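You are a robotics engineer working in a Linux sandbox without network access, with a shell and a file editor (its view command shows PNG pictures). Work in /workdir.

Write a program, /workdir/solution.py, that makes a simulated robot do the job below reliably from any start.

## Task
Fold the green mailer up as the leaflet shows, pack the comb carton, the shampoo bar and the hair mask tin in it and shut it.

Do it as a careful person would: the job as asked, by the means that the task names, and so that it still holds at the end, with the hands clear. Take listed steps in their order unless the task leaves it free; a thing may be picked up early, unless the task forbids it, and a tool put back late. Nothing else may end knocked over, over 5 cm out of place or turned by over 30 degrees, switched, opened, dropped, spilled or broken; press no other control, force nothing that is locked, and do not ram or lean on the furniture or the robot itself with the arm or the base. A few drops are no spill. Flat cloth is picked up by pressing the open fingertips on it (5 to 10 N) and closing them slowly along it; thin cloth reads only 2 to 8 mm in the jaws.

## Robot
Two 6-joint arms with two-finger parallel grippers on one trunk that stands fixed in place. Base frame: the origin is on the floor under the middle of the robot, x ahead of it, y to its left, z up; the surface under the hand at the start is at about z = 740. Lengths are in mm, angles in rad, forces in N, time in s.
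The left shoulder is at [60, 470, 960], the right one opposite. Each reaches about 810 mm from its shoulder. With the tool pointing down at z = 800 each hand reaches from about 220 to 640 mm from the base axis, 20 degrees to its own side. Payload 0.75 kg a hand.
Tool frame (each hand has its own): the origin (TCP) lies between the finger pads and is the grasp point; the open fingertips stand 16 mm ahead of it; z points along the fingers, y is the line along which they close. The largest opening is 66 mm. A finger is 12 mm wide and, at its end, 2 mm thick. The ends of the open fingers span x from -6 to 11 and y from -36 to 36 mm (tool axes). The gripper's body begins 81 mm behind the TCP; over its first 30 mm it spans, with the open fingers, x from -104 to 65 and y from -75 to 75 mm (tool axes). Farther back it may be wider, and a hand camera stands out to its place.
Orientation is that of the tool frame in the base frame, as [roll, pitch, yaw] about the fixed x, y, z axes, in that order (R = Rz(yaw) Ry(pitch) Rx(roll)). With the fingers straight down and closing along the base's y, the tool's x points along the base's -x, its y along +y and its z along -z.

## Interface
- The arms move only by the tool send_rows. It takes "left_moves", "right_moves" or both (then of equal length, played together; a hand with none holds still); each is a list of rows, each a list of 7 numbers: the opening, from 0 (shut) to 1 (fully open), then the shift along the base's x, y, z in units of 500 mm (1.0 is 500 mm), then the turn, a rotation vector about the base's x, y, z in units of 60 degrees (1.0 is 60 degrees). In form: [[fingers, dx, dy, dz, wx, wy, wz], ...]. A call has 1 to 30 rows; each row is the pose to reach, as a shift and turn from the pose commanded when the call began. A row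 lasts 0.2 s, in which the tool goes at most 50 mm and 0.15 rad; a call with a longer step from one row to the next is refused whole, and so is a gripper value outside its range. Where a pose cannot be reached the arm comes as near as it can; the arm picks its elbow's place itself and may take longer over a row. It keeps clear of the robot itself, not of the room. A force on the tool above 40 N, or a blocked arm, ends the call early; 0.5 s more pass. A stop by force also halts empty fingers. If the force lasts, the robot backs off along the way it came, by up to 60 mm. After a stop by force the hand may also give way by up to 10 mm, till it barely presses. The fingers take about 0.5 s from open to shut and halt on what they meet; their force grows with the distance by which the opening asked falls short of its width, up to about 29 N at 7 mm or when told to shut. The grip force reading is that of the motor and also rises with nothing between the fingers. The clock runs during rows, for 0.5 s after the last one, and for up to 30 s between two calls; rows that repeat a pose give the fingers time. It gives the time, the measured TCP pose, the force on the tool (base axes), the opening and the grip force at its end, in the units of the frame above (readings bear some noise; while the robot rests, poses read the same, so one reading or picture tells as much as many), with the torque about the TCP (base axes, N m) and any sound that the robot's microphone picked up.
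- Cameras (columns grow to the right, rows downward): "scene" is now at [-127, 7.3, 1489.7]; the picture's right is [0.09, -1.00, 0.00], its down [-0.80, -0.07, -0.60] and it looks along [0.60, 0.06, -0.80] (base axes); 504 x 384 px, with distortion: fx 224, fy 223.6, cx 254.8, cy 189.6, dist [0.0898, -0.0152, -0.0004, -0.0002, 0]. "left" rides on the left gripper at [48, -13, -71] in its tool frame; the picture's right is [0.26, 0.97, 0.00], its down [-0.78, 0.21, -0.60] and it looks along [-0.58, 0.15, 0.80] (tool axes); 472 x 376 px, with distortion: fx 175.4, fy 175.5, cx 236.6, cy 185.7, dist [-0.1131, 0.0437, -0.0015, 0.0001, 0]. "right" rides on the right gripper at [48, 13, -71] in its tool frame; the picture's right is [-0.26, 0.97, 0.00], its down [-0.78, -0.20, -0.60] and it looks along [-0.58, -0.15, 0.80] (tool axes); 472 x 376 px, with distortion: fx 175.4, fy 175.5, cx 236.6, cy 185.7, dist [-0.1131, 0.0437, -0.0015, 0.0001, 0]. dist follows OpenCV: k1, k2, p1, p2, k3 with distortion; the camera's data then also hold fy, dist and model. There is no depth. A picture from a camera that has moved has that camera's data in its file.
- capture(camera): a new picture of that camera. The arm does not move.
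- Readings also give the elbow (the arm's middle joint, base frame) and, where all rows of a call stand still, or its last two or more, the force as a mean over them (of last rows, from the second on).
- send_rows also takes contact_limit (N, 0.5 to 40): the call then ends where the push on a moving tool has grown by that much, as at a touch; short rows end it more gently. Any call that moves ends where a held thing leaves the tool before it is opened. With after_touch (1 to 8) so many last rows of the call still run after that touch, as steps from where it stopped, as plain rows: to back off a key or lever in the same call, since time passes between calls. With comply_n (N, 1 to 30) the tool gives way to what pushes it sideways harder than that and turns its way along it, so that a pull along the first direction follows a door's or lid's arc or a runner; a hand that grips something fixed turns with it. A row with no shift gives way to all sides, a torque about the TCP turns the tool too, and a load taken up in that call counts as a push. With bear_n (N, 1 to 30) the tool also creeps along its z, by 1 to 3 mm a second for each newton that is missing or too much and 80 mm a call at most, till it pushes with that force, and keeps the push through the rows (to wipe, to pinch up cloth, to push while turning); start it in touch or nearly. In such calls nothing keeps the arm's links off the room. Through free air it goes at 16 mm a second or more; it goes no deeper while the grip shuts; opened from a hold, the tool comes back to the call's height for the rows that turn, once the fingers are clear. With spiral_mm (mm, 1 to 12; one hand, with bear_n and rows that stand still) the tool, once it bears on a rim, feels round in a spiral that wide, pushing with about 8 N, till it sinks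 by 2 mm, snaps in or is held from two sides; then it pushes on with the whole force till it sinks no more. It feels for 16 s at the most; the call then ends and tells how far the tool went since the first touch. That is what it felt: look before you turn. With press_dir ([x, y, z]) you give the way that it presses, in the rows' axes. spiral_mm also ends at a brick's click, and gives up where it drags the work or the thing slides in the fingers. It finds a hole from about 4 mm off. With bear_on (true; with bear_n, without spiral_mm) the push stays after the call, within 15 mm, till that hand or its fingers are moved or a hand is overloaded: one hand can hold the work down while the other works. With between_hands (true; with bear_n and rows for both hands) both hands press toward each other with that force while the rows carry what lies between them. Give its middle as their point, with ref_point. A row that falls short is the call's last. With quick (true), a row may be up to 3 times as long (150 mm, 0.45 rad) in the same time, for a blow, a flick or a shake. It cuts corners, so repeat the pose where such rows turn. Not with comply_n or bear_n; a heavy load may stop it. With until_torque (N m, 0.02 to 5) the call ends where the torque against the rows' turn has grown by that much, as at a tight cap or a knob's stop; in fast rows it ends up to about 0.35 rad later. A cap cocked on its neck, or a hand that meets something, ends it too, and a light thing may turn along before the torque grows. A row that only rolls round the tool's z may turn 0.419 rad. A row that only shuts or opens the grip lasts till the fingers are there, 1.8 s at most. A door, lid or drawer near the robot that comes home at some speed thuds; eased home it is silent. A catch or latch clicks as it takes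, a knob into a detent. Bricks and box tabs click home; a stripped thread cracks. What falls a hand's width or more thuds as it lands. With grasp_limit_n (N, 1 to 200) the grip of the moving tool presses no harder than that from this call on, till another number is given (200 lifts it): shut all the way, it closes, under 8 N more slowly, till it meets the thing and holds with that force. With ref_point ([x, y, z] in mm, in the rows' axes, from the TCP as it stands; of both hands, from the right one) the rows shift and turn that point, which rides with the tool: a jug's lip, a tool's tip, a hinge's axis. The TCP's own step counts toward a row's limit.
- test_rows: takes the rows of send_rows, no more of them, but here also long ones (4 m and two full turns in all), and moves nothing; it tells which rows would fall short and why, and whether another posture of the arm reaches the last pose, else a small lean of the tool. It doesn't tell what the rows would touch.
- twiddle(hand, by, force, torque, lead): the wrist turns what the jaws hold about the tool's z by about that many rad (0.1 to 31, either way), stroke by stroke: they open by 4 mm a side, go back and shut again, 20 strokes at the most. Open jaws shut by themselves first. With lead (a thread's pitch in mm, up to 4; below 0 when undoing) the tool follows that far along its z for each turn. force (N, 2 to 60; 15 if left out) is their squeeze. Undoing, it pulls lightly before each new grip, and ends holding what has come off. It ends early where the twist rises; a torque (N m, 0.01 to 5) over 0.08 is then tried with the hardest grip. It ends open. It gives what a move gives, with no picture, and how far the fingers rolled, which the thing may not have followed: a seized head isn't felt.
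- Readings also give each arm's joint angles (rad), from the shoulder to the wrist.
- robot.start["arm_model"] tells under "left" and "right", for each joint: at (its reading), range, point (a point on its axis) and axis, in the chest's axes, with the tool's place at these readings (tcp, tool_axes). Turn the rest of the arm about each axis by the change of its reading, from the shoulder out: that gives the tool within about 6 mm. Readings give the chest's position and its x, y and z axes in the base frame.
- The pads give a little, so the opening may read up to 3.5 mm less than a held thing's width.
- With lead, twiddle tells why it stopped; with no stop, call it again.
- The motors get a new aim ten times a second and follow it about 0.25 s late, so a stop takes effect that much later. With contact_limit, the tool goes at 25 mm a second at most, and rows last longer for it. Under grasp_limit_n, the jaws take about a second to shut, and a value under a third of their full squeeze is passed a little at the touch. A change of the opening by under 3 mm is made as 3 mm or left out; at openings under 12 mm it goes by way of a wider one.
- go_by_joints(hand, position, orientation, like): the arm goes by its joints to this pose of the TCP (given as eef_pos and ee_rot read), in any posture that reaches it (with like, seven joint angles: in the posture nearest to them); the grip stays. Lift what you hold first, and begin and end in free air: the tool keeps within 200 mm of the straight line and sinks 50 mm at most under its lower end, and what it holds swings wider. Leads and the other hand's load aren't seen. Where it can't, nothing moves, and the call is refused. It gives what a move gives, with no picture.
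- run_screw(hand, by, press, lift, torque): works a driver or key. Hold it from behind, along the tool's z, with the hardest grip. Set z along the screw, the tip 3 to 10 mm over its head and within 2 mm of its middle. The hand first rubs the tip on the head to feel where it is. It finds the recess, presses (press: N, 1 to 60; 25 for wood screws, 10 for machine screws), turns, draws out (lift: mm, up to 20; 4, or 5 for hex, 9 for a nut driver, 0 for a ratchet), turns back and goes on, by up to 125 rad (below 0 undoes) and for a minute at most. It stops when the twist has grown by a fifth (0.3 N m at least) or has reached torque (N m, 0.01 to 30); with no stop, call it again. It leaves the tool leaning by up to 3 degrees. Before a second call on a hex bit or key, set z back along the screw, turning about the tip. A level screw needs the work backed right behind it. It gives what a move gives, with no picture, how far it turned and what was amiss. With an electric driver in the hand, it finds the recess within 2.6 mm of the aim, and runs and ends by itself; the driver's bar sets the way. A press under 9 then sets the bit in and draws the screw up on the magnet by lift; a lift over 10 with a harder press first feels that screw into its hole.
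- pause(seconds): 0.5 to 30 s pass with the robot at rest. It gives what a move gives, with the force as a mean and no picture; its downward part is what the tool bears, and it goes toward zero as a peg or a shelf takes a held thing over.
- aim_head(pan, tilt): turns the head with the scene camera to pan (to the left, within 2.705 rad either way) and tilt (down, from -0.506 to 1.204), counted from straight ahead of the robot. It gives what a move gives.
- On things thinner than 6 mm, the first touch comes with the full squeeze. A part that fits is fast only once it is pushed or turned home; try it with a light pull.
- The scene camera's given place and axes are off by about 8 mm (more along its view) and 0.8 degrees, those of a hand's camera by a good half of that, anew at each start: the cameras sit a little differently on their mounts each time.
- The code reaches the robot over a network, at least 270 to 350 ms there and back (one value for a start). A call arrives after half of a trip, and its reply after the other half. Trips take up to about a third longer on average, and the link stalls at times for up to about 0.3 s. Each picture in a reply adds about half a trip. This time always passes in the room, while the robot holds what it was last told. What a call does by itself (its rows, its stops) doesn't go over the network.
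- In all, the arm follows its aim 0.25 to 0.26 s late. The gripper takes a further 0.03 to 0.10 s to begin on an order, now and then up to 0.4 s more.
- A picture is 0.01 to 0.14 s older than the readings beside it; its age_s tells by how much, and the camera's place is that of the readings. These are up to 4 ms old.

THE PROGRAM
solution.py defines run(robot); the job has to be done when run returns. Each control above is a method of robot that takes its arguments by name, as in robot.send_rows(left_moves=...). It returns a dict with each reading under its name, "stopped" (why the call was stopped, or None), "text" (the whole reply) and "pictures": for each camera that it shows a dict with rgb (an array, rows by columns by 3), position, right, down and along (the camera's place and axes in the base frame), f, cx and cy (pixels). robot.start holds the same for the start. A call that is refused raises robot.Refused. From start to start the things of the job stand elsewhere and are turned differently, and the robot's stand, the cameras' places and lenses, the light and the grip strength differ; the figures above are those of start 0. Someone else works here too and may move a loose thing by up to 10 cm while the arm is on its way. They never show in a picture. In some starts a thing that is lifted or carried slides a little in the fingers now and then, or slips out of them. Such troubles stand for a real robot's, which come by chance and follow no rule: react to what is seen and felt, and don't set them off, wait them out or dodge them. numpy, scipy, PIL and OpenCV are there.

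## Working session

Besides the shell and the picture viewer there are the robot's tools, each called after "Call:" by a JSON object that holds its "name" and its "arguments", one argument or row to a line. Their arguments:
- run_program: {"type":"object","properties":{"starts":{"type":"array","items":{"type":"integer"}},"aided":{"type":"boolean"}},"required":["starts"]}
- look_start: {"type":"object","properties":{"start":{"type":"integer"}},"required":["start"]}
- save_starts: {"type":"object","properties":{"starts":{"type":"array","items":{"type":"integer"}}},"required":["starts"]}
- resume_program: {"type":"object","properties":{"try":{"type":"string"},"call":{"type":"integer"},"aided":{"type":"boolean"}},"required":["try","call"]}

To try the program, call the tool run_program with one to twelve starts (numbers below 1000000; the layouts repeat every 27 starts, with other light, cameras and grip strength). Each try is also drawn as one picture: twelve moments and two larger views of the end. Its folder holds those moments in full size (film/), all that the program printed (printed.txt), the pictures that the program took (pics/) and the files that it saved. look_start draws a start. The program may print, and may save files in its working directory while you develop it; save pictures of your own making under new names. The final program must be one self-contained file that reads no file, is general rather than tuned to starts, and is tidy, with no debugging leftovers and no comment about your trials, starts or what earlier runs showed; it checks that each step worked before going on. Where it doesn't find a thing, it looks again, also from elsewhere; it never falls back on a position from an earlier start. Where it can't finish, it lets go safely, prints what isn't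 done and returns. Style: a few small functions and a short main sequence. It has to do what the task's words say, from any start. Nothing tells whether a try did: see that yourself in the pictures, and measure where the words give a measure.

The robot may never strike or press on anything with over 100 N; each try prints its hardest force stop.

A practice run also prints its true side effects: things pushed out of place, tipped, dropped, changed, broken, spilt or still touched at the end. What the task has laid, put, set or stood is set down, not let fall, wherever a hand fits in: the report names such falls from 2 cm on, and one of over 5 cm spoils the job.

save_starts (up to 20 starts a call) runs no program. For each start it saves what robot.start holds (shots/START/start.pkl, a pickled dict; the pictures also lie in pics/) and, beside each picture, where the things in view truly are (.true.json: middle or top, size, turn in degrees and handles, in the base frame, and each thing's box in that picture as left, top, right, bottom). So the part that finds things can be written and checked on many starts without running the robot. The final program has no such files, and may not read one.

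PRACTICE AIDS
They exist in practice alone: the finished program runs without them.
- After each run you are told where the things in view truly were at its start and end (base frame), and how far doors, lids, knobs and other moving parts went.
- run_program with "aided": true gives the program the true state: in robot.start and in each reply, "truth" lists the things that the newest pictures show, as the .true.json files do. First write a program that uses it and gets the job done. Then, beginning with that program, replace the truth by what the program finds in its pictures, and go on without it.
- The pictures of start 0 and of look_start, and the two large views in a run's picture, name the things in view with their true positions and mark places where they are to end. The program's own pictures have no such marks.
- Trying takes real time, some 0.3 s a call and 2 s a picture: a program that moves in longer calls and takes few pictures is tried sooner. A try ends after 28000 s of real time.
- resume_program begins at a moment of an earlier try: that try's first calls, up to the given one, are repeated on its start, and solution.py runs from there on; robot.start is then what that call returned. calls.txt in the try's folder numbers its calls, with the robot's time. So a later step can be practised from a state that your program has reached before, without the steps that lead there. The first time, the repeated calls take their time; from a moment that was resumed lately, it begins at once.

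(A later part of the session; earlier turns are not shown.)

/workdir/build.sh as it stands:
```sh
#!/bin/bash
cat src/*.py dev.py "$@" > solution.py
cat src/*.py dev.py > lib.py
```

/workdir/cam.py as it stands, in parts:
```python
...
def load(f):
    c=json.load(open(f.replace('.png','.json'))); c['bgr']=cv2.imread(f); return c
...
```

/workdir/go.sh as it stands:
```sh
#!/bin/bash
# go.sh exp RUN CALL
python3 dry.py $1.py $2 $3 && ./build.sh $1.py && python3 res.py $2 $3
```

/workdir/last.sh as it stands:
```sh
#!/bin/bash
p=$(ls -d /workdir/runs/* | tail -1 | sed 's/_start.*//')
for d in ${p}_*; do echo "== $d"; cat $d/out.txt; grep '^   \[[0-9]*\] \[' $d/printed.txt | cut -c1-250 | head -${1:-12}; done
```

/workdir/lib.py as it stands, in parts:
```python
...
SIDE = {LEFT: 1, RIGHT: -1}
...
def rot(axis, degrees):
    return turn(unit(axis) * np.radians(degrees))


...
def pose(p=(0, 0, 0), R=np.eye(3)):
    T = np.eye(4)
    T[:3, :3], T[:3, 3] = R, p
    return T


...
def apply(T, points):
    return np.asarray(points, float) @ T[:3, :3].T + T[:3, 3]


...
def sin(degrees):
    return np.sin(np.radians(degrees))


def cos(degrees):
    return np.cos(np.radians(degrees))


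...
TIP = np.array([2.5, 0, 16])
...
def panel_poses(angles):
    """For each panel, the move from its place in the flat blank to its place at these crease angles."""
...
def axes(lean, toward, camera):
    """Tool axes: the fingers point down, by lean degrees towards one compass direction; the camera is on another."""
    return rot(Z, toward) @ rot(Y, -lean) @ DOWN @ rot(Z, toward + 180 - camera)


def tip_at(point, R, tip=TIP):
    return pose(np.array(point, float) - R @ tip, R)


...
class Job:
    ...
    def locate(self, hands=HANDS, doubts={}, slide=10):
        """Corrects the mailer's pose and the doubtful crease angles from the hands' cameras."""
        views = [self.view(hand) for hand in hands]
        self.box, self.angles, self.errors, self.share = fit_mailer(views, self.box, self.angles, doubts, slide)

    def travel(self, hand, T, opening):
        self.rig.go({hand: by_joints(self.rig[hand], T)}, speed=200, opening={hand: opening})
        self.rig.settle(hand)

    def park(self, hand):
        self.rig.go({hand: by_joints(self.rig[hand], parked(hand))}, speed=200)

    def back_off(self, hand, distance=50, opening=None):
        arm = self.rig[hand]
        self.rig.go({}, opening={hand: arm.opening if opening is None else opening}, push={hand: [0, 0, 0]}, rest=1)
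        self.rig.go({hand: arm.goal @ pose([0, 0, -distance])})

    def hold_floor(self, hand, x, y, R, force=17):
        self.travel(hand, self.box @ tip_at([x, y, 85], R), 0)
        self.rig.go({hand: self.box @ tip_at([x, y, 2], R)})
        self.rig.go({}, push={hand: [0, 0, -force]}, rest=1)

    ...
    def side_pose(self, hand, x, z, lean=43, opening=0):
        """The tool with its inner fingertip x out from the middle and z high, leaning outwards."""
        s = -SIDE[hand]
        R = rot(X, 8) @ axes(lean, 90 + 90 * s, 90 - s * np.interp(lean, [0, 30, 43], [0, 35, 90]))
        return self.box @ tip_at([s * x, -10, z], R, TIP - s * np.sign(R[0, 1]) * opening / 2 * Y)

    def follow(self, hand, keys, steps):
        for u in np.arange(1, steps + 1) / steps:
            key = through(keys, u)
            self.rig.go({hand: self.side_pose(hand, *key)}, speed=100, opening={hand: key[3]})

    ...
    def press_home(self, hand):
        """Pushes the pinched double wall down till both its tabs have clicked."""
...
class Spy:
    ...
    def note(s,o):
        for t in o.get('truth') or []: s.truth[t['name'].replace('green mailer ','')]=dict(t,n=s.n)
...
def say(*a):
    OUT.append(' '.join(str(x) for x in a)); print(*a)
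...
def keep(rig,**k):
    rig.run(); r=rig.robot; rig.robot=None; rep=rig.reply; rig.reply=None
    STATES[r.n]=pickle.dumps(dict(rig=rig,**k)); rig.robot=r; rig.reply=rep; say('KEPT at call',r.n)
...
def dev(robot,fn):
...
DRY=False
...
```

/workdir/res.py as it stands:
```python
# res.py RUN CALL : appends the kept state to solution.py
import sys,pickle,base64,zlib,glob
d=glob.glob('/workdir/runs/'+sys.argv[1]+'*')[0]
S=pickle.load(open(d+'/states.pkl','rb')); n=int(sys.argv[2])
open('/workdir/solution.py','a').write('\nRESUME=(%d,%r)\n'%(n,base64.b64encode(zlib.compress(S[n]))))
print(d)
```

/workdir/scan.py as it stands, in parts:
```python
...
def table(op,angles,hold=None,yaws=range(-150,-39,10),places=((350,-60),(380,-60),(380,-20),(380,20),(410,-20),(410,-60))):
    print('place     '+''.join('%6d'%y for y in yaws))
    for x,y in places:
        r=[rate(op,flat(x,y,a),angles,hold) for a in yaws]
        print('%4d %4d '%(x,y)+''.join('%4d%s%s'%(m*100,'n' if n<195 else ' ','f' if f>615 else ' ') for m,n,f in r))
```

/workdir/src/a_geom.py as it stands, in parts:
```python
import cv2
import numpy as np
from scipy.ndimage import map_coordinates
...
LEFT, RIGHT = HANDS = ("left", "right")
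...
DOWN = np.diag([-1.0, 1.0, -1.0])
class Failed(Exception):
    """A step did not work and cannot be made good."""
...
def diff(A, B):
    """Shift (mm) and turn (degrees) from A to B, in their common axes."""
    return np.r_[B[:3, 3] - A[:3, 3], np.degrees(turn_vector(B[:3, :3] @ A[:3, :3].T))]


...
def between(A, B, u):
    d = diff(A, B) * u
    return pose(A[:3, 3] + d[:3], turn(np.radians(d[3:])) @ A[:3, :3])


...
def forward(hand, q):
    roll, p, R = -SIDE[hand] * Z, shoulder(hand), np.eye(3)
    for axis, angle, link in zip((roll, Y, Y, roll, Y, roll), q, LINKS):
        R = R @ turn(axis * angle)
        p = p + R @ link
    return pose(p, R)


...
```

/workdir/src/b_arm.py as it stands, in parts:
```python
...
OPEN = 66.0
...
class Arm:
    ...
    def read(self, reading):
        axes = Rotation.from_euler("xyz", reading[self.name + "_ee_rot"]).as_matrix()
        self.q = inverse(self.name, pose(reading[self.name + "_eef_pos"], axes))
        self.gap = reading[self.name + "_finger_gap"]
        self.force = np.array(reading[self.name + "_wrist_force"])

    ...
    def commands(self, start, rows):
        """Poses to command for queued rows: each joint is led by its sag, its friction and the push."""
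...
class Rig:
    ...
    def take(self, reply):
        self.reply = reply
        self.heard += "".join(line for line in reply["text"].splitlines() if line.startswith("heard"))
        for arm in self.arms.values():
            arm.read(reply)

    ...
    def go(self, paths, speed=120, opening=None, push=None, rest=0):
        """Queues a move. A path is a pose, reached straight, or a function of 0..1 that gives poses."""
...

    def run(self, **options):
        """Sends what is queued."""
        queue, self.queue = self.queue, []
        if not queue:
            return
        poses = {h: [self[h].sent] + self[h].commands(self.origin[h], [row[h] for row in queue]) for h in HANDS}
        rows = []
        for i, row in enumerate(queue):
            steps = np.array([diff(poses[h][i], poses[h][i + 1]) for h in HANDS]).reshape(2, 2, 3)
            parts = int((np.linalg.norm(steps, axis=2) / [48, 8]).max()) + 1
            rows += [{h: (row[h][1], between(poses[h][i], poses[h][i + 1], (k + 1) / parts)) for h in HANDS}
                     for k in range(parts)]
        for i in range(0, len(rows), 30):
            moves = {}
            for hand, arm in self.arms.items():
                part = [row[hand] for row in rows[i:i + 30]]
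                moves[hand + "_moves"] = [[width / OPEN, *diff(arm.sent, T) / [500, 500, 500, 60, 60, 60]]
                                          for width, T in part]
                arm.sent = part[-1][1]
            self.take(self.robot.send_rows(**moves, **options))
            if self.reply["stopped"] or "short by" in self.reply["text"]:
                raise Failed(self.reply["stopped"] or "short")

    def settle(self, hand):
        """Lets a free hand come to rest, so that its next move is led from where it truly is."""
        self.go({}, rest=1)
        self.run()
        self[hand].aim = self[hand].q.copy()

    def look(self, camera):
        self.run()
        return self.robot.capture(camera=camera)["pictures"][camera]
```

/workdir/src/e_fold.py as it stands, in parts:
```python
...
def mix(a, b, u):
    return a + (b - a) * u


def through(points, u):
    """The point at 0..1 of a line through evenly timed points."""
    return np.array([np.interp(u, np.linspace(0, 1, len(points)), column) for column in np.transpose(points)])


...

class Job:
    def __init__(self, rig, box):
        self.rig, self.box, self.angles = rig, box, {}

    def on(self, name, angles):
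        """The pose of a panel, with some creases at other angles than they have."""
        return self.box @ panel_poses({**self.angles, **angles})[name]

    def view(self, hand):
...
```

```bash
cd /workdir && python3 -c "
import pickle
L=pickle.load(open('runs/051_start9/log.pkl','rb'))
for n,name,k,o in L[-3:]:
    if name=='send_rows': print(n,len(k['left_moves']),o['text']); print(o.keys())
"; grep -l "stopped" runs/*/printed.txt | head -20; grep -h "stopped\|short" runs/*/printed.txt | cut -c1-330 | sort | uniq | head -30
```

```text
191 6 t: 395.2
left_eef_pos: [370.4, 108.1, 781.9]
left_ee_rot: [-3.116, -0.166, 0.122]
left_wrist_force: [-1.2, 0.4, -0.5]
left_ft_torque: [0.19, 0.03, 0.03]
left_finger_gap: 8.4
left_finger_force: 33.1
left_joint angles: [0.927, 0.646, 0.0, 1.592, -0.209, 0.857, -1.957]
left_elbow: [197.0, 288.0, 1164.0]
right_eef_pos: [388.6, -43.7, 770.7]
right_ee_rot: [3.124, -0.213, 0.237]
right_wrist_force: [-8.7, -11.8, 4.2]
right_ft_torque: [0.28, -0.1, 0.02]
right_finger_gap: 39.9
right_finger_force: 0.3
right_joint angles: [0.972, 0.796, 0.0, 1.344, -0.204, 0.864, -2.283]
right_elbow: [203.9, -258.9, 1127.2]
left joints allow a turn about the tool's z of: [1.047, -1.047]
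right joints allow a turn about the tool's z of: [5.236, -0.698]
chest position: [-0.1, 0.1, 960.1]
chest axes: [[1.0, 0.0, 0.0], [0.0, 1.0, 0.0], [0.0, 0.0, 1.0]]
head pan, tilt: [0.087, 0.993]
dict_keys(['stopped', 'text', 't', 'left_eef_pos', 'left_ee_rot', 'left_wrist_force', 'left_ft_torque', 'left_finger_gap', 'left_finger_force', 'left_joint angles', 'left_elbow', 'right_eef_pos', 'right_ee_rot', 'right_wrist_force', 'right_ft_torque', 'right_finger_gap', 'right_finger_force', 'right_joint angles', 'right_elbow', "left joints allow a turn about the tool's z of", "right joints allow a turn about the tool's z of", 'chest position', 'chest axes', 'head pan, tilt', 'truth', 'pictures'])
193 6 t: 398.4
left_eef_pos: [370.5, 108.3, 782.0]
left_ee_rot: [-3.115, -0.165, 0.127]
left_wrist_force: [-3.3, 3.4, -0.9]
left_ft_torque: [-0.23, -0.27, -0.09]
left_finger_gap: 8.4
left_finger_force: 33.3
left_joint angles: [0.927, 0.646, 0.0, 1.59, -0.208, 0.857, -1.953]
left_elbow: [197.0, 288.0, 1164.0]
right_eef_pos: [391.9, -52.1, 769.8]
right_ee_rot: [3.128, -0.211, 0.236]
right_wrist_force: [-4.1, -5.5, 0.5]
right_ft_torque: [0.12, 0.03, -0.04]
right_finger_gap: 23.1
right_finger_force: 0.0
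right_joint angles: [0.955, 0.78, 0.0, 1.379, -0.202, 0.841, -2.297]
right_elbow: [206.0, -262.9, 1130.9]
left joints allow a turn about the tool's z of: [1.047, -4.887]
right joints allow a turn about the tool's z of: [5.236, -0.698]
chest position: [-0.1, 0.1, 960.1]
chest axes: [[1.0, 0.0, 0.0], [0.0, 1.0, 0.0], [0.0, 0.0, 1.0]]
head pan, tilt: [0.087, 0.993]
stopped in row 6 (right hand): the held thing left the tool; the commanded pose is now the measured one
dict_keys(['stopped', 'text', 't', 'left_eef_pos', 'left_ee_rot', 'left_wrist_force', 'left_ft_torque', 'left_finger_gap', 'left_finger_force', 'left_joint angles', 'left_elbow', 'right_eef_pos', 'right_ee_rot', 'right_wrist_force', 'right_ft_torque', 'right_finger_gap', 'right_finger_force', 'right_joint angles', 'right_elbow', "left joints allow a turn about the tool's z of", "right joints allow a turn about the tool's z of", 'chest position', 'chest axes', 'head pan, tilt', 'stopped in row 6 (right hand)', 'truth', 'pictures'])
runs/003_start0/printed.txt
runs/005_start0/printed.txt
runs/011_start9/printed.txt
runs/020_start9/printed.txt
runs/021_start9/printed.txt
runs/024_start9/printed.txt
runs/027_start9/printed.txt
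runs/032_start9/printed.txt
runs/039_start9/printed.txt
runs/042_start9/printed.txt
runs/045_start9/printed.txt
runs/046_start9/printed.txt
runs/047_start9/printed.txt
runs/049_start9/printed.txt
runs/051_start9/printed.txt
    raise Failed(self.reply["stopped"] or "short")
   [100] ['stops so far: 1, the hardest at 40 N', 'stopped in row 13 (left hand): the force on the tool passed its limit at 40 N (the readings are from after the stop); the commanded pose is now the measured one']
   [109] ['left hand out of reach, approached as far as the arm can: row 3 (row 3: the arm would meet the other arm; short by 4.0 mm and 0.122 rad)']
   [111] ['stops so far: 1, the hardest at 40 N', 'stopped in row 4 (left hand): the force on the tool passed its limit at 40 N (the readings are from after the stop); the commanded pose is now the measured one']
   [126] ['stops so far: 1, the hardest at 40 N', 'stopped in row 5 (left hand): the force on the tool passed its limit at 40 N (the readings are from after the stop); the commanded pose is now the measured one']
   [140] ['stops so far: 1, the hardest at 44 N', 'stopped in row 2 (left hand): the force on the tool passed its limit at 44 N (the readings are from after the stop); the commanded pose is now the measured one']
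   [152] ['stops so far: 1, the hardest at 60 N', 'stopped in row 2 (left hand): the force on the tool passed its limit at 60 N (the readings are from after the stop); the commanded pose is now the measured one']
   [193] ['stopped in row 6 (right hand): the held thing left the tool; the commanded pose is now the measured one']
   [35] ["right hand out of reach, approached as far as the arm can: row 18 (row 18: the arm would meet the robot's body; short by 6.0 mm and 0.0 rad)"]
   [37] ["left hand out of reach, approached as far as the arm can: row 2 (row 2: the arm would meet the robot's body; short by 13.0 mm and 0.0 rad)"]
   [38] ["left hand out of reach, approached as far as the arm can: row 1 (row 1: the arm would meet the robot's body; short by 5.0 mm and 0.0 rad)"]
   [38] ["left hand out of reach, approached as far as the arm can: row 23 (row 23: the arm would meet the robot's body; short by 4.0 mm and 0.0 rad)"]
   [40] ["left hand out of reach, approached as far as the arm can: row 21 (row 21: the arm would meet the robot's body; short by 5.0 mm and 0.0 rad)"]
   [59] ['stops so far: 1, the hardest at 45 N', 'stopped in row 2 (left hand): the force on the tool passed its limit at 45 N (the readings are from after the stop); the commanded pose is now the measured one']
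   [69] ['stops so far: 1, the hardest at 40 N', 'stopped in row 8 (left hand): the force on the tool passed its limit at 40 N (the readings are from after the stop) (hand on the other arm); the commanded pose is now the measured one']
   [76] ['stops so far: 1, the hardest at 40 N', 'stopped in row 4 (left hand): the force on the tool passed its limit at 40 N (the readings are from after the stop); the commanded pose is now the measured one']
<run_path>.Failed: short
<run_path>.Failed: stopped in row 13 (left hand): the force on the tool passed its limit at 40 N (the readings are from after the stop); the commanded pose is now the measured one
<run_path>.Failed: stopped in row 2 (left hand): the force on the tool passed its limit at 44 N (the readings are from after the stop); the commanded pose is now the measured one
<run_path>.Failed: stopped in row 2 (left hand): the force on the tool passed its limit at 45 N (the readings are from after the stop); the commanded pose is now the measured one
<run_path>.Failed: stopped in row 2 (left hand): the force on the tool passed its limit at 60 N (the readings are from after the stop); the commanded pose is now the measured one
<run_path>.Failed: stopped in row 4 (left hand): the force on the tool passed its limit at 40 N (the readings are from after the stop); the commanded pose is now the measured one
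<run_path>.Failed: stopped in row 5 (left hand): the force on the tool passed its limit at 40 N (the readings are from after the stop); the commanded pose is now the measured one
<run_path>.Failed: stopped in row 6 (right hand): the held thing left the tool; the commanded pose is now the measured one
<run_path>.Failed: stopped in row 8 (left hand): the force on the tool passed its limit at 40 N (the readings are from after the stop) (hand on the other arm); the commanded pose is now the measured one
dict_keys(['stopped', 'text', 'taken', 'truth', 'pictures'])
down cam-back 760 right hand would fall short: row 23, 24, 25, 26, 27, 28, 29, 30 (row 23: the arm would meet the robot's body; short by 7.0 mm and 0.0 rad; no clear posture reaches the last pose from here)
down mount-back 760 right hand would fall short: row 24, 25, 26, 27, 28, 29, 30 (row 24: the arm would meet the robot's body; short by 11.0 mm and 0.0 rad; no clear posture reaches the last pose from here)
lean30 760 right hand would fall short: row 19, 20, 21, 22, 23, 24, 25, 26, 27, 28, 29, 30 (row 19: the arm would meet the robot's body; short by 6.0 mm and 0.0 rad; no clear posture reaches the last pose from here)
lean30 rail 760 right hand would fall short: row 18, 19, 20, 21, 22, 23, 24, 25, 26, 27, 28, 29, 30 (row 18: the arm would meet the robot's body; short by 12.0 mm and 0.0 rad; no clear posture reaches the last pose from here)
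```

```bash
cd /workdir && python3 - <<'E'
import re
s=open('src/b_arm.py').read()
a=s.index('    def run(self, **options):'); b=s.index('    def settle(self, hand):')
s=s[:a]+'''    def run(self, **options):
        """Sends what is queued."""
        queue, self.queue = self.queue, []
        if not queue:
            return
        poses = {h: self[h].commands(self.origin[h], [row[h] for row in queue]) for h in HANDS}
        rows = [{h: (row[h][1], poses[h][i]) for h in HANDS} for i, row in enumerate(queue)]
        while rows:
            rows = self.divided(rows)
            rows = rows[self.send(rows[:30], options):]

    def divided(self, rows):
        """The rows, with more of them between those that lie too far apart."""
        result = [{h: (0, self[h].sent) for h in HANDS}]
        for row in rows:
            last = result[-1]
            steps = np.array([diff(last[h][1], row[h][1]) for h in HANDS]).reshape(2, 2, 3)
            parts = int((np.linalg.norm(steps, axis=2) / [48, 8]).max()) + 1
            result += [{h: (row[h][0], between(last[h][1], row[h][1], (k + 1) / parts)) for h in HANDS}
                       for k in range(parts)]
        return result[1:]

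    def send(self, rows, options):
        """Sends rows and tells how many of them were done."""
        moves = {h + "_moves": [[row[h][0] / OPEN, *diff(self[h].sent, row[h][1]) / [500, 500, 500, 60, 60, 60]]
                                for row in rows] for h in HANDS}
        self.take(self.robot.send_rows(**moves, **options))
        stop = self.reply["stopped"] or ""
        for hand, arm in self.arms.items():
            arm.sent = forward(hand, arm.q) if stop else rows[-1][hand][1]
        if "left the tool" in stop:
            return max(1, int(re.search(r"row (\\d+)", stop)[1]) - 1)
        if stop or "short by" in self.reply["text"]:
            for arm in self.arms.values():
                arm.aim, arm.push = arm.q.copy(), np.zeros(3)
            raise Failed(stop or "a pose was out of reach")
        return len(rows)

'''+s[b:]
open('src/b_arm.py','w').write(s)
s=open('src/a_geom.py').read()
s=s.replace('import cv2\n','import re\n\nimport cv2\n',1)
open('src/a_geom.py','w').write(s)
E
cat > e34.py <<'E'
def main(rig,j):
    h=RIGHT
    for keys in ([(38,80,22,64),(35,60,14,63),(37,38,6,60)],[(37,38,6,60),(44,22,2,53),(56,11,0,40)],[(56,11,0,40),(66,8,0,30),(73,8,0,23)]):
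        j.follow(h,keys,6); j.note('k',h)
    rig.go({h:j.side_pose(h,85,12,0,10)},speed=50,opening={h:0},rest=4); j.note('shut',h)
    j.press_home(h); keep(rig,j=j)
    j.back_off(RIGHT,80,20); j.note('off',LEFT,RIGHT); j.back_off(LEFT,80,20); j.note('off',LEFT,RIGHT,'scene'); j.locate(HANDS,{'back':3,'front':3}); keep(rig,j=j)
    if DRY: return
    j.park(RIGHT); j.hold_floor(LEFT,0,0,axes(0,0,90),15); j.note('held')
    j.travel(RIGHT,tip_at([350,-300,770],DOWN),0); rig.go({RIGHT:tip_at([350,-300,720],DOWN)},speed=25)
    try: rig.run(contact_limit=3)
    except Failed as e: say(e)
    j.note('stopped')
    o=rig.robot.send_rows(left_moves=[[0,0,0,30/500,0,0,0]]*4); rig.take(o); j.note('up30')
def run(robot): dev(robot,main)
E
./go.sh e34 051 188 | grep -v "{'r.plat'"
```

```text
rows time 15.600000000000001
/workdir/runs/051_start9
```

Call:
{"name": "resume_program", "arguments": {
  "try": "runs/051_start9",
  "call": 188,
  "aided": true
}}

```text
start 9: the program ran to its end; ended at 433 s after 26 calls; force stops 0; side effects: none; picture: runs/052_start9/film.png
truly, at the start (base frame, mm): green mailer middle [345.0, -78.0, 741.0], turned -98.0 degrees; comb carton middle [568.0, 249.0, 748.0], turned 157.0 degrees; green mailer inside top [349.0, -79.0, 743.0], turned -98.0 degrees; shampoo bar middle [431.0, 246.0, 750.0], turned 174.0 degrees; hair mask tin middle [485.0, 117.0, 749.0], turned -18.0 degrees; green mailer left inner wall middle [374.0, 126.0, 741.0], turned to 0.0 degrees (shut 90.0, open 0.0); green mailer front wall middle [252.0, -65.0, 741.0], turned to 0.0 degrees (shut 90.0, open 0.0); green mailer back wall middle [439.0, -91.0, 741.0], turned to -0.0 degrees (shut 90.0, open 0.0); green mailer right outer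 wall middle [327.0, -206.0, 741.0], turned to -0.0 degrees (shut 90.0, open 0.0); green mailer left wall top middle [368.0, 88.0, 741.0], turned to 0.0 degrees (shut 90.0, open 0.0); green mailer right front ear middle [237.0, -180.0, 741.0], turned to -0.0 degrees (shut 90.0, open 0.0); green mailer right back ear middle [421.0, -206.0, 741.0], turned to 0.0 degrees (shut 90.0, open 0.0); green mailer right wall top middle [322.0, -244.0, 741.0], turned to 0.0 degrees (shut 90.0, open 0.0); green mailer left outer wall middle [363.0, 50.0, 741.0], turned to -0.0 degrees (shut 90.0, open 0.0); green mailer left front ear middle [269.0, 50.0, 741.0], turned to -0.0 degrees (shut 90.0, open 0.0); green mailer left back ear middle [453.0, 24.0, 741.0], turned to 0.0 degrees (shut 90.0, open 0.0)
truly, at the end (base frame, mm): green mailer middle [390.0, 21.0, 741.0], turned -78.0 degrees; comb carton middle [568.0, 249.0, 748.0], turned 157.0 degrees; green mailer inside top [394.0, 22.0, 743.0], turned -78.0 degrees; shampoo bar middle [431.0, 246.0, 750.0], turned 174.0 degrees; hair mask tin middle [637.0, 0.0, 749.0], turned -3.0 degrees; green mailer front wall middle [332.0, 8.0, 777.0], turned to 89.2 degrees (shut 90.0, open 0.0); green mailer back wall middle [449.0, 34.0, 777.0], turned to 88.9 degrees (shut 90.0, open 0.0); green mailer left inner wall middle [372.0, 105.0, 779.0], turned to 98.8 degrees (shut 90.0, open 0.0); green mailer left outer wall middle [371.0, 112.0, 777.0], turned to 89.7 degrees (shut 90.0, open 0.0); green mailer right inner wall middle [408.0, -63.0, 779.0], turned to 98.1 degrees (shut 90.0, open 0.0); green mailer left wall top middle [371.0, 109.0, 813.0], turned to 80.5 degrees (shut 90.0, open 0.0); green mailer right front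 ear middle [377.0, -74.0, 776.0], turned to 89.5 degrees (shut 90.0, open 0.0); green mailer right outer wall middle [410.0, -70.0, 777.0], turned to 89.7 degrees (shut 90.0, open 0.0); green mailer right back ear middle [442.0, -60.0, 776.0], turned to 89.5 degrees (shut 90.0, open 0.0); green mailer right wall top middle [409.0, -67.0, 813.0], turned to 81.2 degrees (shut 90.0, open 0.0); green mailer lid middle [452.0, 34.0, 870.0], turned to -1.5 degrees (shut 90.0, open 0.0)
truly, parts that move: green mailer left inner wall turns from 90 (shut) to 0 (open) degrees: 0 at the start, 0 to 99.9 on the way, 98.8 at the end; green mailer front wall turns from 90 (shut) to 0 (open) degrees: 0 at the start, 0 to 89.2 on the way, 89.2 at the end; green mailer back wall turns from 90 (shut) to 0 (open) degrees: -0 at the start, -0 to 88.9 on the way, 88.9 at the end; green mailer right outer wall turns from 90 (shut) to 0 (open) degrees: -0 at the start, -0 to 90.3 on the way, 89.7 at the end; green mailer left wall top turns from 90 (shut) to 0 (open) degrees: 0 at the start, 0 to 80.6 on the way, 80.5 at the end; green mailer right front ear turns from 90 (shut) to 0 (open) degrees: -0 at the start, -0 to 90 on the way, 89.5 at the end; green mailer right back ear turns from 90 (shut) to 0 (open) degrees: 0 at the start, 0 to 90 on the way, 89.5 at the end; green mailer right wall top turns from 90 (shut) to 0 (open) degrees: 0 at the start, 0 to 99.6 on the way, 81.2 at the end
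```

```bash
cd /workdir && ./last.sh
```

```text
== /workdir/runs/052_start9
[190 392s] k box[390, 23, 742] -78 t0 | F87 B86 lfe89 rfe90 lbe89 rbe90 LO90 LT80 LI99 RO90 RT99 RI23 | l [-94   3  26] e[-5  0 -5] F[ 0  0 -1] g8 | r [ 66 -11  37] e[-1  2  3] F[ -8 -13   5] g62
[192 395s] k box[390, 23, 742] -78 t0 | F87 B86 lfe89 rfe89 lbe89 rbe89 LO90 LT80 LI99 RO90 RT99 RI55 | l [-93   3  26] e[-4 -1 -5] F[ 0  0 -1] g8 | r [ 75 -10  13] e[-1  0  2] F[ -8 -13   4] g40
[194 398s] k box[390, 22, 742] -78 t0 | F87 B86 lfe89 rfe89 lbe89 rbe89 LO89 LT80 LI99 RO89 RT87 RI79 | l [-93   1  26] e[-4 -2 -5] F[0 0 0] g8 | r [ 81 -10  12] e[-3  0  4] F[ 7 13  1] g24
[196 401s] shut box[390, 22, 742] -78 t0 | F87 B86 lfe89 rfe89 lbe89 rbe89 LO89 LT80 LI99 RO90 RT70 RI110 | l [-93   1  26] e[-4 -2 -5] F[0 0 0] g8 | r [ 89 -10  14] e[-1  0  2] F[ 9 16 -2] g8
[198 404s] pressed box[389, 21, 742] -78 t0 | F88 B87 lfe89 rfe89 lbe89 rbe89 LO89 LT80 LI99 RO89 RT80 RI99 | l [-92   1  26] e[-3 -2 -5] F[ 1 -2  0] g8 | r [ 89 -11  12] e[ 0 -1 -1] F[ 8 11 21] g8
KEPT at call 199
[202 409s] off box[390, 21, 742] -78 t0 | F88 lfe89 rfe89 lbe89 rbe89 LO89 LT80 LI99 RO89 RT81 RI98 | l [-92   1  26] e[-3 -2 -4] F[ 0  0 -1] g8 | r [ 90 -21  93] e[0 0 0] F[-1 -1 -8] g21
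[206 412s] off box[390, 21, 741] -78 t0 | lfe89 rfe89 lbe89 rbe89 LO89 LT80 LI98 RO89 RT81 RI98 | l [-91 -10 109] e[-1  0 -1] F[-1  3 -8] g20 | r [ 89 -21  93] e[0 0 0] F[ 7 10  0] g21
   [208] moved [-0.8 -1.2  0.2] sd[0.6 1.4 0.3] fit0.78 err[0.4 0.7 0.1] B 89~1(?) F 88~1(?)
KEPT at call 208
[211 427s] held box[390, 21, 741] -78 t0 | F89 B88 lfe89 rfe89 lbe89 rbe89 LO89 LT80 LI98 RO89 RT81 RI98 | l [-2 -2  3] e[-2 -2  1] F[  5 -10  26] g0
stopped in row 6 (right hand): the force on the tool changed by as much as was asked; the commanded pose now lies on the row's line, as far along as the tool got
[213 432s] stopped box[390, 21, 741] -78 t0 | F89 B88 lfe89 rfe89 lbe89 rbe89 LO89 LT80 LI98 RO89 RT81 RI98 | l [-2 -2  3] e[0 0 0] F[ 6 -7  3] g0 | r [ 307 -104   11] e[0 0 0] F[ 1  2 -4] g0
[214 433s] up30 box[390, 21, 741] -78 t0 | F89 B88 lfe89 rfe89 lbe89 rbe89 LO89 LT80 LI98 RO89 RT81 RI98 | l [-8 -4 15] e[-6 -2 12] F[-3  3 -8] g0 | r [ 308 -105   11] e[ 0 -1  0] F[ 2  1 -5] g0
   [197] ['heard: click, click']
   [213] ["stopped in row 6 (right hand): the force on the tool changed by as much as was asked; the commanded pose now lies on the row's line, as far along as the tool got"]
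```

```bash
cd /workdir && cat scan.py hand.py; ls runs/052_start9/pics | tail -8
```

```text
# kinematic scan of an operation over mailer poses
from hand import *
import lib
lib.DRY=True
PTS={g:np.vstack([v for k,v in handpts(g).items() if k in('rail','body','mount','cam')])[::7] for g in (0,)}[0]
class FArm:
    def __init__(s,h): s.name=h; s.goal=None; s.opening=0; s.gap=3; s.errors=np.zeros(18)
    def joints(s,T): return inverse(s.name,T)
    @property
    def tool(s): return s.goal
class FRig:
    def __init__(s): s.arms={h:FArm(h) for h in HANDS}; s.log={h:[] for h in HANDS}
    def __getitem__(s,h): return s.arms[h]
    def go(s,paths,**k):
        for h,p in paths.items():
            if not callable(p): p=(lambda u,A=s[h].goal if s[h].goal is not None else p,B=p:between(A,B,u)); n=2
            else: n=8
            for u in np.arange(1,n+1)/n: s.log[h].append(p(u))
            s[h].goal=s.log[h][-1]
    def run(s,**k): pass
    def settle(s,h): pass
class FJob(Job):
    def travel(s,h,T,o): s.rig.log[h]+=[None,T]; s.rig[h].goal=T
    def park(s,h): pass
    def note(s,*a): pass
    def locate(s,*a,**k): return True
def rate(op,box,angles,hold=None):
    j=FJob(FRig(),box); j.angles=dict(angles)
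    for h,T in (hold or {}).items(): j.rig[h].goal=box@T; j.rig.log[h].append(box@T)
    op(j); m=9; near=999; far=0
    for h,L in j.rig.log.items():
        q0=None
        for T in L:
            if T is None: q0=None; continue
            q=inverse(h,T); m=min(m,margin(q))
            if q0 is not None and abs(q-q0).max()>2: m=-1
            q0=q; p=apply(T,PTS); near=min(near,p[p[:,2]<850,0].min(initial=999)); far=max(far,p[:,0].max())
    return m,near,far
def table(op,angles,hold=None,yaws=range(-150,-39,10),places=((350,-60),(380,-60),(380,-20),(380,20),(410,-20),(410,-60))):
    print('place     '+''.join('%6d'%y for y in yaws))
    for x,y in places:
        r=[rate(op,flat(x,y,a),angles,hold) for a in yaws]
        print('%4d %4d '%(x,y)+''.join('%4d%s%s'%(m*100,'n' if n<195 else ' ','f' if f>615 else ' ') for m,n,f in r))
from lib import *
def boxpts(x,y,z,n=8):
    g=grid(*[np.linspace(a,b,max(2,int((b-a)/n)+1)) for a,b in (x,y,z)]); 
    return g[(np.isin(g[:,0],x)|np.isin(g[:,1],y)|np.isin(g[:,2],z))]
def handpts(g):
    P={}
    f=[]
    for d in np.arange(0,82,3.):
        for s in (1,-1):
            for x in np.linspace(-5-d*.28,5+d*.28,5):
                for y in (0,2+min(d*.44,32)): f.append([2.5+x,s*(g/2+y),16-d])
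    f=np.array(f); P['tip']=f[f[:,2]>3]; P['fing']=f[f[:,2]<=3]
    w=max(62,g/2+42)
    P['rail']=boxpts((-30,30),(-w,w),(-111,-70)); P['body']=boxpts((-35,35),(-35,35),(-210,-111))
    P['mount']=boxpts((-104,-30),(-22,22),(-140,-88)); P['cam']=boxpts((30,65),(-28,28),(-111,-68))
    return P
def pdist(name,T,pts):
    p=apply(inv(T),pts); poly=np.array(PANELS[name][3],float); a=poly; b=np.roll(poly,-1,0); d=b-a
    r=p[:,None,:2]-a; t=np.clip((r*d).sum(2)/(d*d).sum(1),0,1); e=np.linalg.norm(r-t[...,None]*d,axis=2).min(1)
    ins=((d[:,0]*r[...,1]-d[:,1]*r[...,0])>=0).all(1)
    return np.hypot(np.where(ins,0,e),np.maximum(abs(p[:,2]-1.5)-1.5,0)).min()
def clear(T,g,angles,lim=10,B=None,hand=None,other=None):
    """T: tool in the mailer frame"""
    out=[]; PP=panel_poses(angles); H={k:apply(T,v) for k,v in handpts(g).items()}
    for k,p in H.items():
        for n in PANELS:
            d=pdist(n,PP[n],p)
            if d<lim and k!='tip': out.append('%s-%s %.0f'%(k,n,d))
        if p[:,2].min()<lim and k not in('tip','fing'): out.append('%s-table %.0f'%(k,p[:,2].min()))
        if B is not None:
            b=apply(B,p); m=(b[:,2]<850)&(b[:,2]>780)
            if m.any() and b[m,0].min()<200: out.append('%s-platform %.0f'%(k,b[m,0].min()))
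    if hand: out.append('margin %.2f'%margin(inverse(hand,B@T)))
    if other:
        from scipy.spatial import cKDTree
        out.append('other %.0f'%cKDTree(apply(other[0],np.vstack(list(handpts(other[1]).values())))).query(np.vstack(list(H.values())))[0].min())
    return out
I=np.eye(4)
252_right.json
252_right.png
253_scene.json
253_scene.png
254_left.json
254_left.png
255_right.json
255_right.png
```

View /workdir/runs/052_start9/film.png

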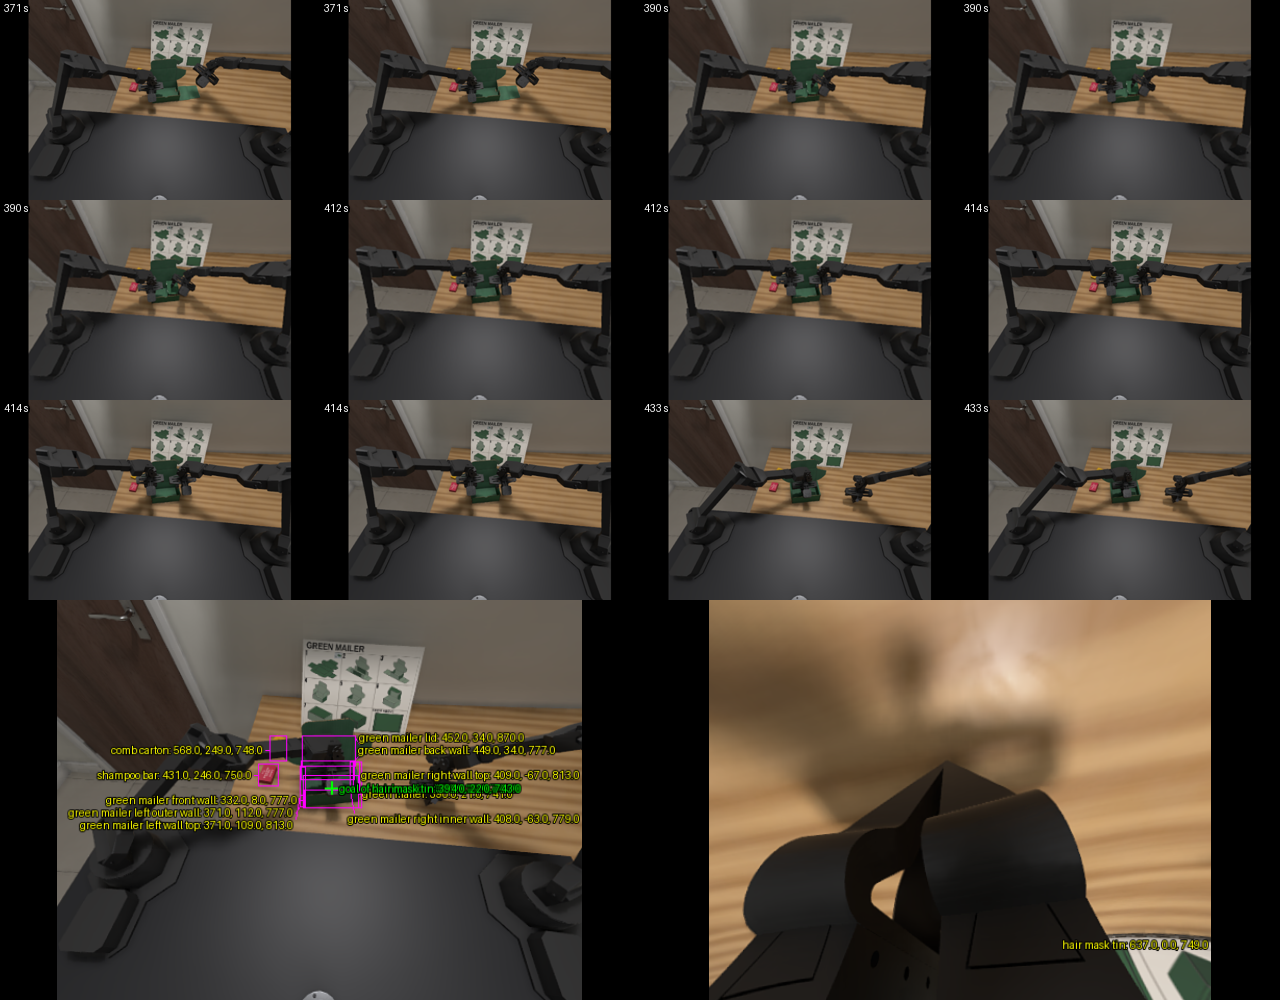

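```bash
cd /workdir && ls -t v | head -30; cat lf.py | head -30
```

```text
b.png
a.png
from lib import *
import pickle
tiles=[]
for s in range(27):
    st=pickle.load(open(f'shots/{s}/start.pkl','rb')); p=st['pictures']['scene']; C=camera_pose(p)
    xs=np.arange(860,560,-2.); ys=np.arange(200,-450,-2.)
    P=np.stack([*np.meshgrid(xs,ys,indexing='ij'),np.full((len(xs),len(ys)),740.)],-1)
    uv=project(p,C,P).astype(np.float32); im=cv2.remap(p['rgb'],uv[...,0],uv[...,1],cv2.INTER_LINEAR)[...,::-1].copy()
    for x in (700,650): im[int((860-x)/2),::4]=(255,0,0)
    cv2.putText(im,str(s),(2,14),0,.5,(0,0,255)); tiles.append(im)
tiles+=[tiles[0]*0]
cv2.imwrite('v/a.png',np.vstack([np.hstack(tiles[i:i+4]) for i in range(0,28,4)]))
```

```bash
cd /workdir && cat >> src/e_fold.py <<'E'

    def hold_wall(self, hand, force=10):
        grip = lambda out: self.box @ tip_at([-SIDE[hand] * 88.5, -36, 48], axes(28, 90, 90)) @ pose([0, 0, -out])
        self.travel(hand, grip(65), 36)
        self.rig.go({hand: grip(0)}, speed=60)
        self.rig.go({}, opening={hand: 0}, rest=3)
        self.rig.go({}, push={hand: [0, 0, -force]}, rest=1)

    def corner(self, lid, tuck, depth, x=0, camera=0, up=0):
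        """The tool astride the crease of lid and tuck, its fingertips depth from it on both; and its opening."""
        half = (180 - tuck) / 2
        R = rot(X, -half) @ axes(90, 270, 0) @ rot(Z, camera)
        crease = self.on("lid", {"lid": lid}) @ pose([x, 245, 1.5], R) @ pose(-TIP)
        return crease @ pose([0, 0, depth * cos(half) - up]), 2 * depth * sin(half) + 3

    def crease_tuck(self, hand):
        """Bends the tuck by its side edge."""
        rig, s = self.rig, -SIDE[hand]
        grip = lambda angle, out=0: self.on("tuck", {"tuck": angle}) @ tip_at(
            [s * 51, 270, 1.5], axes(90, 270 - 60 * s, 270 - 150 * s)) @ pose([0, 0, -out])
        self.travel(hand, grip(0, 60), 50)
        rig.go({hand: grip(0)}, speed=60)
        rig.go({}, opening={hand: 0}, rest=4)
        self.note("pinched", hand)
        for a, b in ((0, 60), (60, 120)):
            self.angles["tuck"] = b
            rig.go({hand: lambda u: grip(mix(a, b, u))}, rest=3)
            self.note("tuck %d" % b, hand)
        self.angles["tuck"] = 65
        rig.go({hand: lambda u: grip(mix(120, 65, u))})
        rig.go({}, opening={hand: 20}, rest=2)
        rig.go({hand: grip(65, 70)})
        self.note("tuck", hand)

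    def flatten_tuck(self, hand, camera):
        """The jaws come down astride the bent tuck and squeeze it against the lid."""
        rig, s = self.rig, -SIDE[hand]
        def at(tuck, r, up=0):
            tip = apply(panel_poses({**self.angles, "tuck": tuck})["tuck"], [s * 30, 245 + r, -1.5])
            R = rot(X, -6) @ axes(0, 0, camera)
            opening = min(OPEN, max(0, 64 - tip[1]))
            return self.box @ tip_at(tip + up * Z, R, TIP + np.sign(R[1, 1]) * -opening / 2 * Y), opening
        self.travel(hand, at(65, 52, 25)[0], 60)
        for tuck in range(65, 176, 10):
            T, opening = at(tuck, 50)
            self.angles["tuck"] = tuck
            rig.go({hand: T}, speed=60, opening={hand: opening})
            if tuck in (95, 135):
                self.note("tuck %d" % tuck, hand)
        rig.go({}, opening={hand: 0}, rest=6)
        self.note("flat", hand)
        for tuck in range(175, 85, -20):
            T, opening = at(tuck, 50)
            rig.go({hand: T}, opening={hand: opening})
        self.angles["tuck"] = 95
        rig.go({hand: at(95, 50, 40)[0]})
        self.note("free", hand)

    def fold_wing(self, hand):
        """From the side, the front finger sweeps the wing round; then the jaws squeeze it against the lid."""
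        rig, s, wing = self.rig, -SIDE[hand], hand + " wing"
        def at(angle, out=0):
            tip = apply(panel_poses({**self.angles, wing: angle})[wing], [s * 128, 184, -1.5])
            R = axes(75, 90 + 90 * s, 90 + 90 * s)
            opening = OPEN if angle < 90 else np.clip(64 - tip[1] + (175 - angle) / 6, 0, OPEN)
            return self.box @ tip_at(tip, R, TIP - np.sign(R[1, 1]) * opening / 2 * Y) @ pose([0, 0, -out]), opening
        self.travel(hand, at(-25, 50)[0], OPEN)
        for angle in range(-25, 176, 10):
            T, opening = at(angle)
            self.angles[wing] = max(angle, 0)
            rig.go({hand: T}, speed=70, opening={hand: opening})
            if angle in (45, 95, 135):
                self.note("wing %d" % angle, hand)
        rig.go({}, opening={hand: 0}, rest=6)
        self.note("flat", hand)
        for angle in range(175, 85, -20):
            T, opening = at(angle)
            rig.go({hand: T}, opening={hand: opening})
        self.angles[wing] = 95
        rig.go({hand: at(95, 50)[0]})
        self.note("free", hand)
E
./build.sh; cat > t.py <<'E'
from scan import *
A={'front':89,'back':89}
for s in ('left','right'): A.update({s+' front ear':90,s+' back ear':90,s+' outer':90,s+' top':81,s+' inner':99})
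P=((380,20),(410,20),(410,-30),(430,0)); Yw=range(-130,-49,10)
for h in HANDS:
    print('hold',h); table(lambda j:j.hold_wall(h),A,None,Yw,P)
    print('crease',h); table(lambda j:j.crease_tuck(h),A,None,Yw,P)
    for c in (0,180): print('flatten',h,c); table(lambda j:j.flatten_tuck(h,c),A,None,Yw,P)
    print('wing',h); table(lambda j:j.fold_wing(h),A,None,Yw,P)
E
python3 t.py
```

```text
hold left
place       -130  -120  -110  -100   -90   -80   -70   -60   -50
 380   20   17    21    31    43    57n   67n   62n   55n   48n 
 410   20    7    23    32    43    56    64    59    53    45  
 410  -30   20    33    42    53    57    53    47    39    28  
 430    0    6    29    36    47    60    58    52    45    36  
crease left
place       -130  -120  -110  -100   -90   -80   -70   -60   -50
 380   20  -10 f  33 f  41    46    28    -3  -100  -100  -100n 
 410   20  -10 f -10 f  36    43    35     4  -100  -100  -100  
 410  -30  -10 f -10 f  28    38    25    -6  -100  -100  -100  
 430    0  -10 f -10 f  26 f  38    35     4  -100  -100  -100  
flatten left 0
place       -130  -120  -110  -100   -90   -80   -70   -60   -50
 380   20  -10   -10   -10   -10   -10    17    29    11    -5  
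 410   20  -10   -10   -10   -10   -10   -10   -10    14    -2  
 410  -30  -10   -10   -10   -10   -10   -10   -10   -10  -100  
 430    0  -10   -10   -10   -10   -10   -10   -10   -10   -10  
flatten left 180
place       -130  -120  -110  -100   -90   -80   -70   -60   -50
 380   20  -10   -10   -10   -10   -10     5    30    45    55  
 410   20  -10   -10   -10   -10   -10   -10   -10    14    34  
 410  -30  -10   -10   -10   -10   -10   -10   -10   -10   -10  
 430    0  -10   -10   -10   -10   -10   -10   -10   -10   -10  
wing left
place       -130  -120  -110  -100   -90   -80   -70   -60   -50
 380   20  -21 f -21 f  10 f  31    47    59    66    31    -8  
 410   20  -21 f -21 f -13 f  22 f  40    54    62    40     1  
 410  -30  -21 f -21 f -21 f  16 f  36    49    56    28  -100  
 430    0  -21 f -21 f -21 f  12 f  33    49    57    41     1  
hold right
place       -130  -120  -110  -100   -90   -80   -70   -60   -50
 380   20   36n   45n   52n   58n   63n   51    39    30    24  
 410   20   32    42    49    55    60    51    40    31    18  
 410  -30   48    55    61    66    54    41    30    21     3  
 430    0   36    45    52    58    60    47    36    29     6  
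crease right
place       -130  -120  -110  -100   -90   -80   -70   -60   -50
 380   20   -5n -100n -100  -100    20    43    37    13 f -10 f
 410   20 -100  -100  -100    -4    27    39    31   -10 f -10 f
 410  -30 -100  -100  -100     6    37    43    37   -10 f -10 f
 430    0 -100  -100  -100     4    35    38    26 f -10 f -10 f
flatten right 0
place       -130  -120  -110  -100   -90   -80   -70   -60   -50
 380   20   18   -10   -10   -10   -10   -10   -10   -10   -10  
 410   20  -10   -10   -10   -10   -10   -10   -10   -10   -10  
 410  -30   43    28    -5   -10   -10   -10   -10   -10   -10  
 430    0  -10   -10   -10   -10   -10   -10   -10   -10   -10  
flatten right 180
place       -130  -120  -110  -100   -90   -80   -70   -60   -50
 380   20 -100    -2   -10   -10   -10   -10   -10   -10   -10  
 410   20 -100   -10   -10   -10   -10   -10   -10   -10   -10  
 410  -30    0    16    13   -10   -10   -10   -10   -10   -10  
 430    0  -10   -10   -10   -10   -10   -10   -10   -10   -10  
wing right
place       -130  -120  -110  -100   -90   -80   -70   -60   -50
 380   20 -100    21    59    56    44    28     3 f -21 f -21 f
 410   20 -100    31    58    50    37    18 f -21 f -21 f -21 f
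 410  -30    4    42    63    54    41    23 f  -9 f -21 f -21 f
 430    0    1    41    57    49    33    12 f -21 f -21 f -21 f
```

```bash
cd /workdir && python3 - <<'E'
s=open('src/e_fold.py').read()
a=s.index('    def corner(self'); b=s.index('    def crease_tuck')
s=s[:a]+s[b:]
a=s.index('    def flatten_tuck'); b=s.index('    def fold_wing')
s=s[:a]+'''    def astride(self, hand, lid, tuck, pitch, r, up=0):
        """The tool with one fingertip on the tuck, r from its crease, and one on the lid; and its opening."""
        s = -SIDE[hand]
        tip = apply(panel_poses({**self.angles, "lid": lid, "tuck": tuck})["tuck"], [s * 20, 245 + r, -1.5])
        R = rot(X, pitch) @ axes(LEAN, 90 + 90 * s, 90 + CAM * 90 * s)
        opening = min(OPEN, (r * sin(tuck) + 3) / cos(lid - pitch))
        return self.box @ tip_at(tip + up * Z, R, TIP - np.sign(R[1, 1]) * opening / 2 * Y), opening

    def trace(self, hand, shape, keys, speed=70):
        """Goes through the poses and openings that shape gives along a line of keys."""
        for u in np.linspace(0, 1, 4 * len(keys) - 3)[1:]:
            T, opening = shape(hand, *through(keys, u))
            self.rig.go({hand: T}, speed=speed, opening={hand: opening})

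    def flatten_tuck(self, hand):
        """The jaws come down astride the bent tuck and squeeze it against the lid."""
        rig = self.rig
        self.travel(hand, *self.astride(hand, 0, 65, -4, 52, 30))
        self.trace(hand, self.astride, [(0, 65, -4, 52, 30), (0, 65, -4, 52, 0), (0, 95, -4, 50, 0)])
        self.note("tuck 95", hand)
        self.angles["tuck"] = 175
        self.trace(hand, self.astride, [(0, 95, -4, 50), (0, 135, -4, 48), (0, 175, -4, 46)])
        rig.go({}, opening={hand: 0}, rest=6)
        self.note("flat", hand)
        self.angles["tuck"] = 95
        self.trace(hand, self.astride, [(0, 175, -4, 46, 0), (0, 135, -4, 48, 0), (0, 90, -4, 54, 0), (0, 90, -4, 54, 40)], 120)
        self.note("free", hand)

    def shut_lid(self, hand):
        rig = self.rig
        self.travel(hand, *self.astride(hand, 0, 95, 0, 42, 30))
        self.trace(hand, self.astride, [(0, 95, 0, 42, 30), (0, 98, 0, 42, 0), (25, 112, 0, 40, 0)])
        self.note("lid 25", hand)
        for a, b in (((25, 112, 0, 40), (45, 116, 13, 38)), ((45, 116, 13, 38), (58, 116, 24, 38)), ((58, 116, 24, 38), (65, 112, 28, 36))):
            self.trace(hand, self.astride, [a, b], 50)
            self.note("lid %d" % b[0], hand, "scene")

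'''+s[b:]
s=s.replace('class Job:','LEAN, CAM = 30, 1\n\n\nclass Job:')
open('src/e_fold.py','w').write(s)
E
./build.sh; cat > t.py <<'E'
from scan import *
A={'front':89,'back':89}
for s in ('left','right'): A.update({s+' front ear':90,s+' back ear':90,s+' outer':90,s+' top':81,s+' inner':99})
P=((380,0),(400,0),(400,-30)); Yw=range(-120,-59,10)
for h in HANDS:
  for lib.LEAN in (20,30):
    for lib.CAM in (1,-1):
        print('flatten/shut',h,lib.LEAN,lib.CAM); table(lambda j:(j.flatten_tuck(h),j.shut_lid(h)),A,None,Yw,P)
E
python3 t.py | grep -v place
```

```text
flatten/shut left 20 1
 380    0  -10   -10    21     0  -100  -100  -100  
 400    0  -10   -10   -10     8  -100  -100  -100  
 400  -30  -10   -10   -10   -10  -100  -100  -100  
flatten/shut left 20 -1
 380    0  -10   -10    23    33    46    60    59  
 400    0  -10   -10   -10    32    46    56    57  
 400  -30  -10   -10   -10   -10    27    47    48  
flatten/shut left 30 1
 380    0  -10    17     3    -3  -100  -100  -100  
 400    0  -10    -8     6     4  -100  -100  -100  
 400  -30  -10   -10     9    11  -100  -100  -100  
flatten/shut left 30 -1
 380    0  -10    17     3     6    20    33    43  
 400    0  -10   -10     7     6    19    33    44  
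 400  -30  -10   -10     2    12    25    39    50  
flatten/shut right 20 1
 380    0 -100  -100  -100     0    21   -10   -10  
 400    0 -100  -100  -100     8   -10   -10   -10  
 400  -30 -100  -100  -100     7    17    -3   -10  
flatten/shut right 20 -1
 380    0   59    60    46    33    23   -10   -10  
 400    0   57    56    46    32   -10   -10   -10  
 400  -30   65    54    40    27    18   -10   -10  
flatten/shut right 30 1
 380    0 -100  -100  -100    -3     3    17   -10  
 400    0 -100  -100  -100     4     6    -8   -10  
 400  -30 -100  -100  -100     0     5    22   -10  
flatten/shut right 30 -1
 380    0   43    33    20     6     3    17   -10  
 400    0   44    33    19     6     7   -10   -10  
 400  -30   38    27    13     0     5    21   -10  
```

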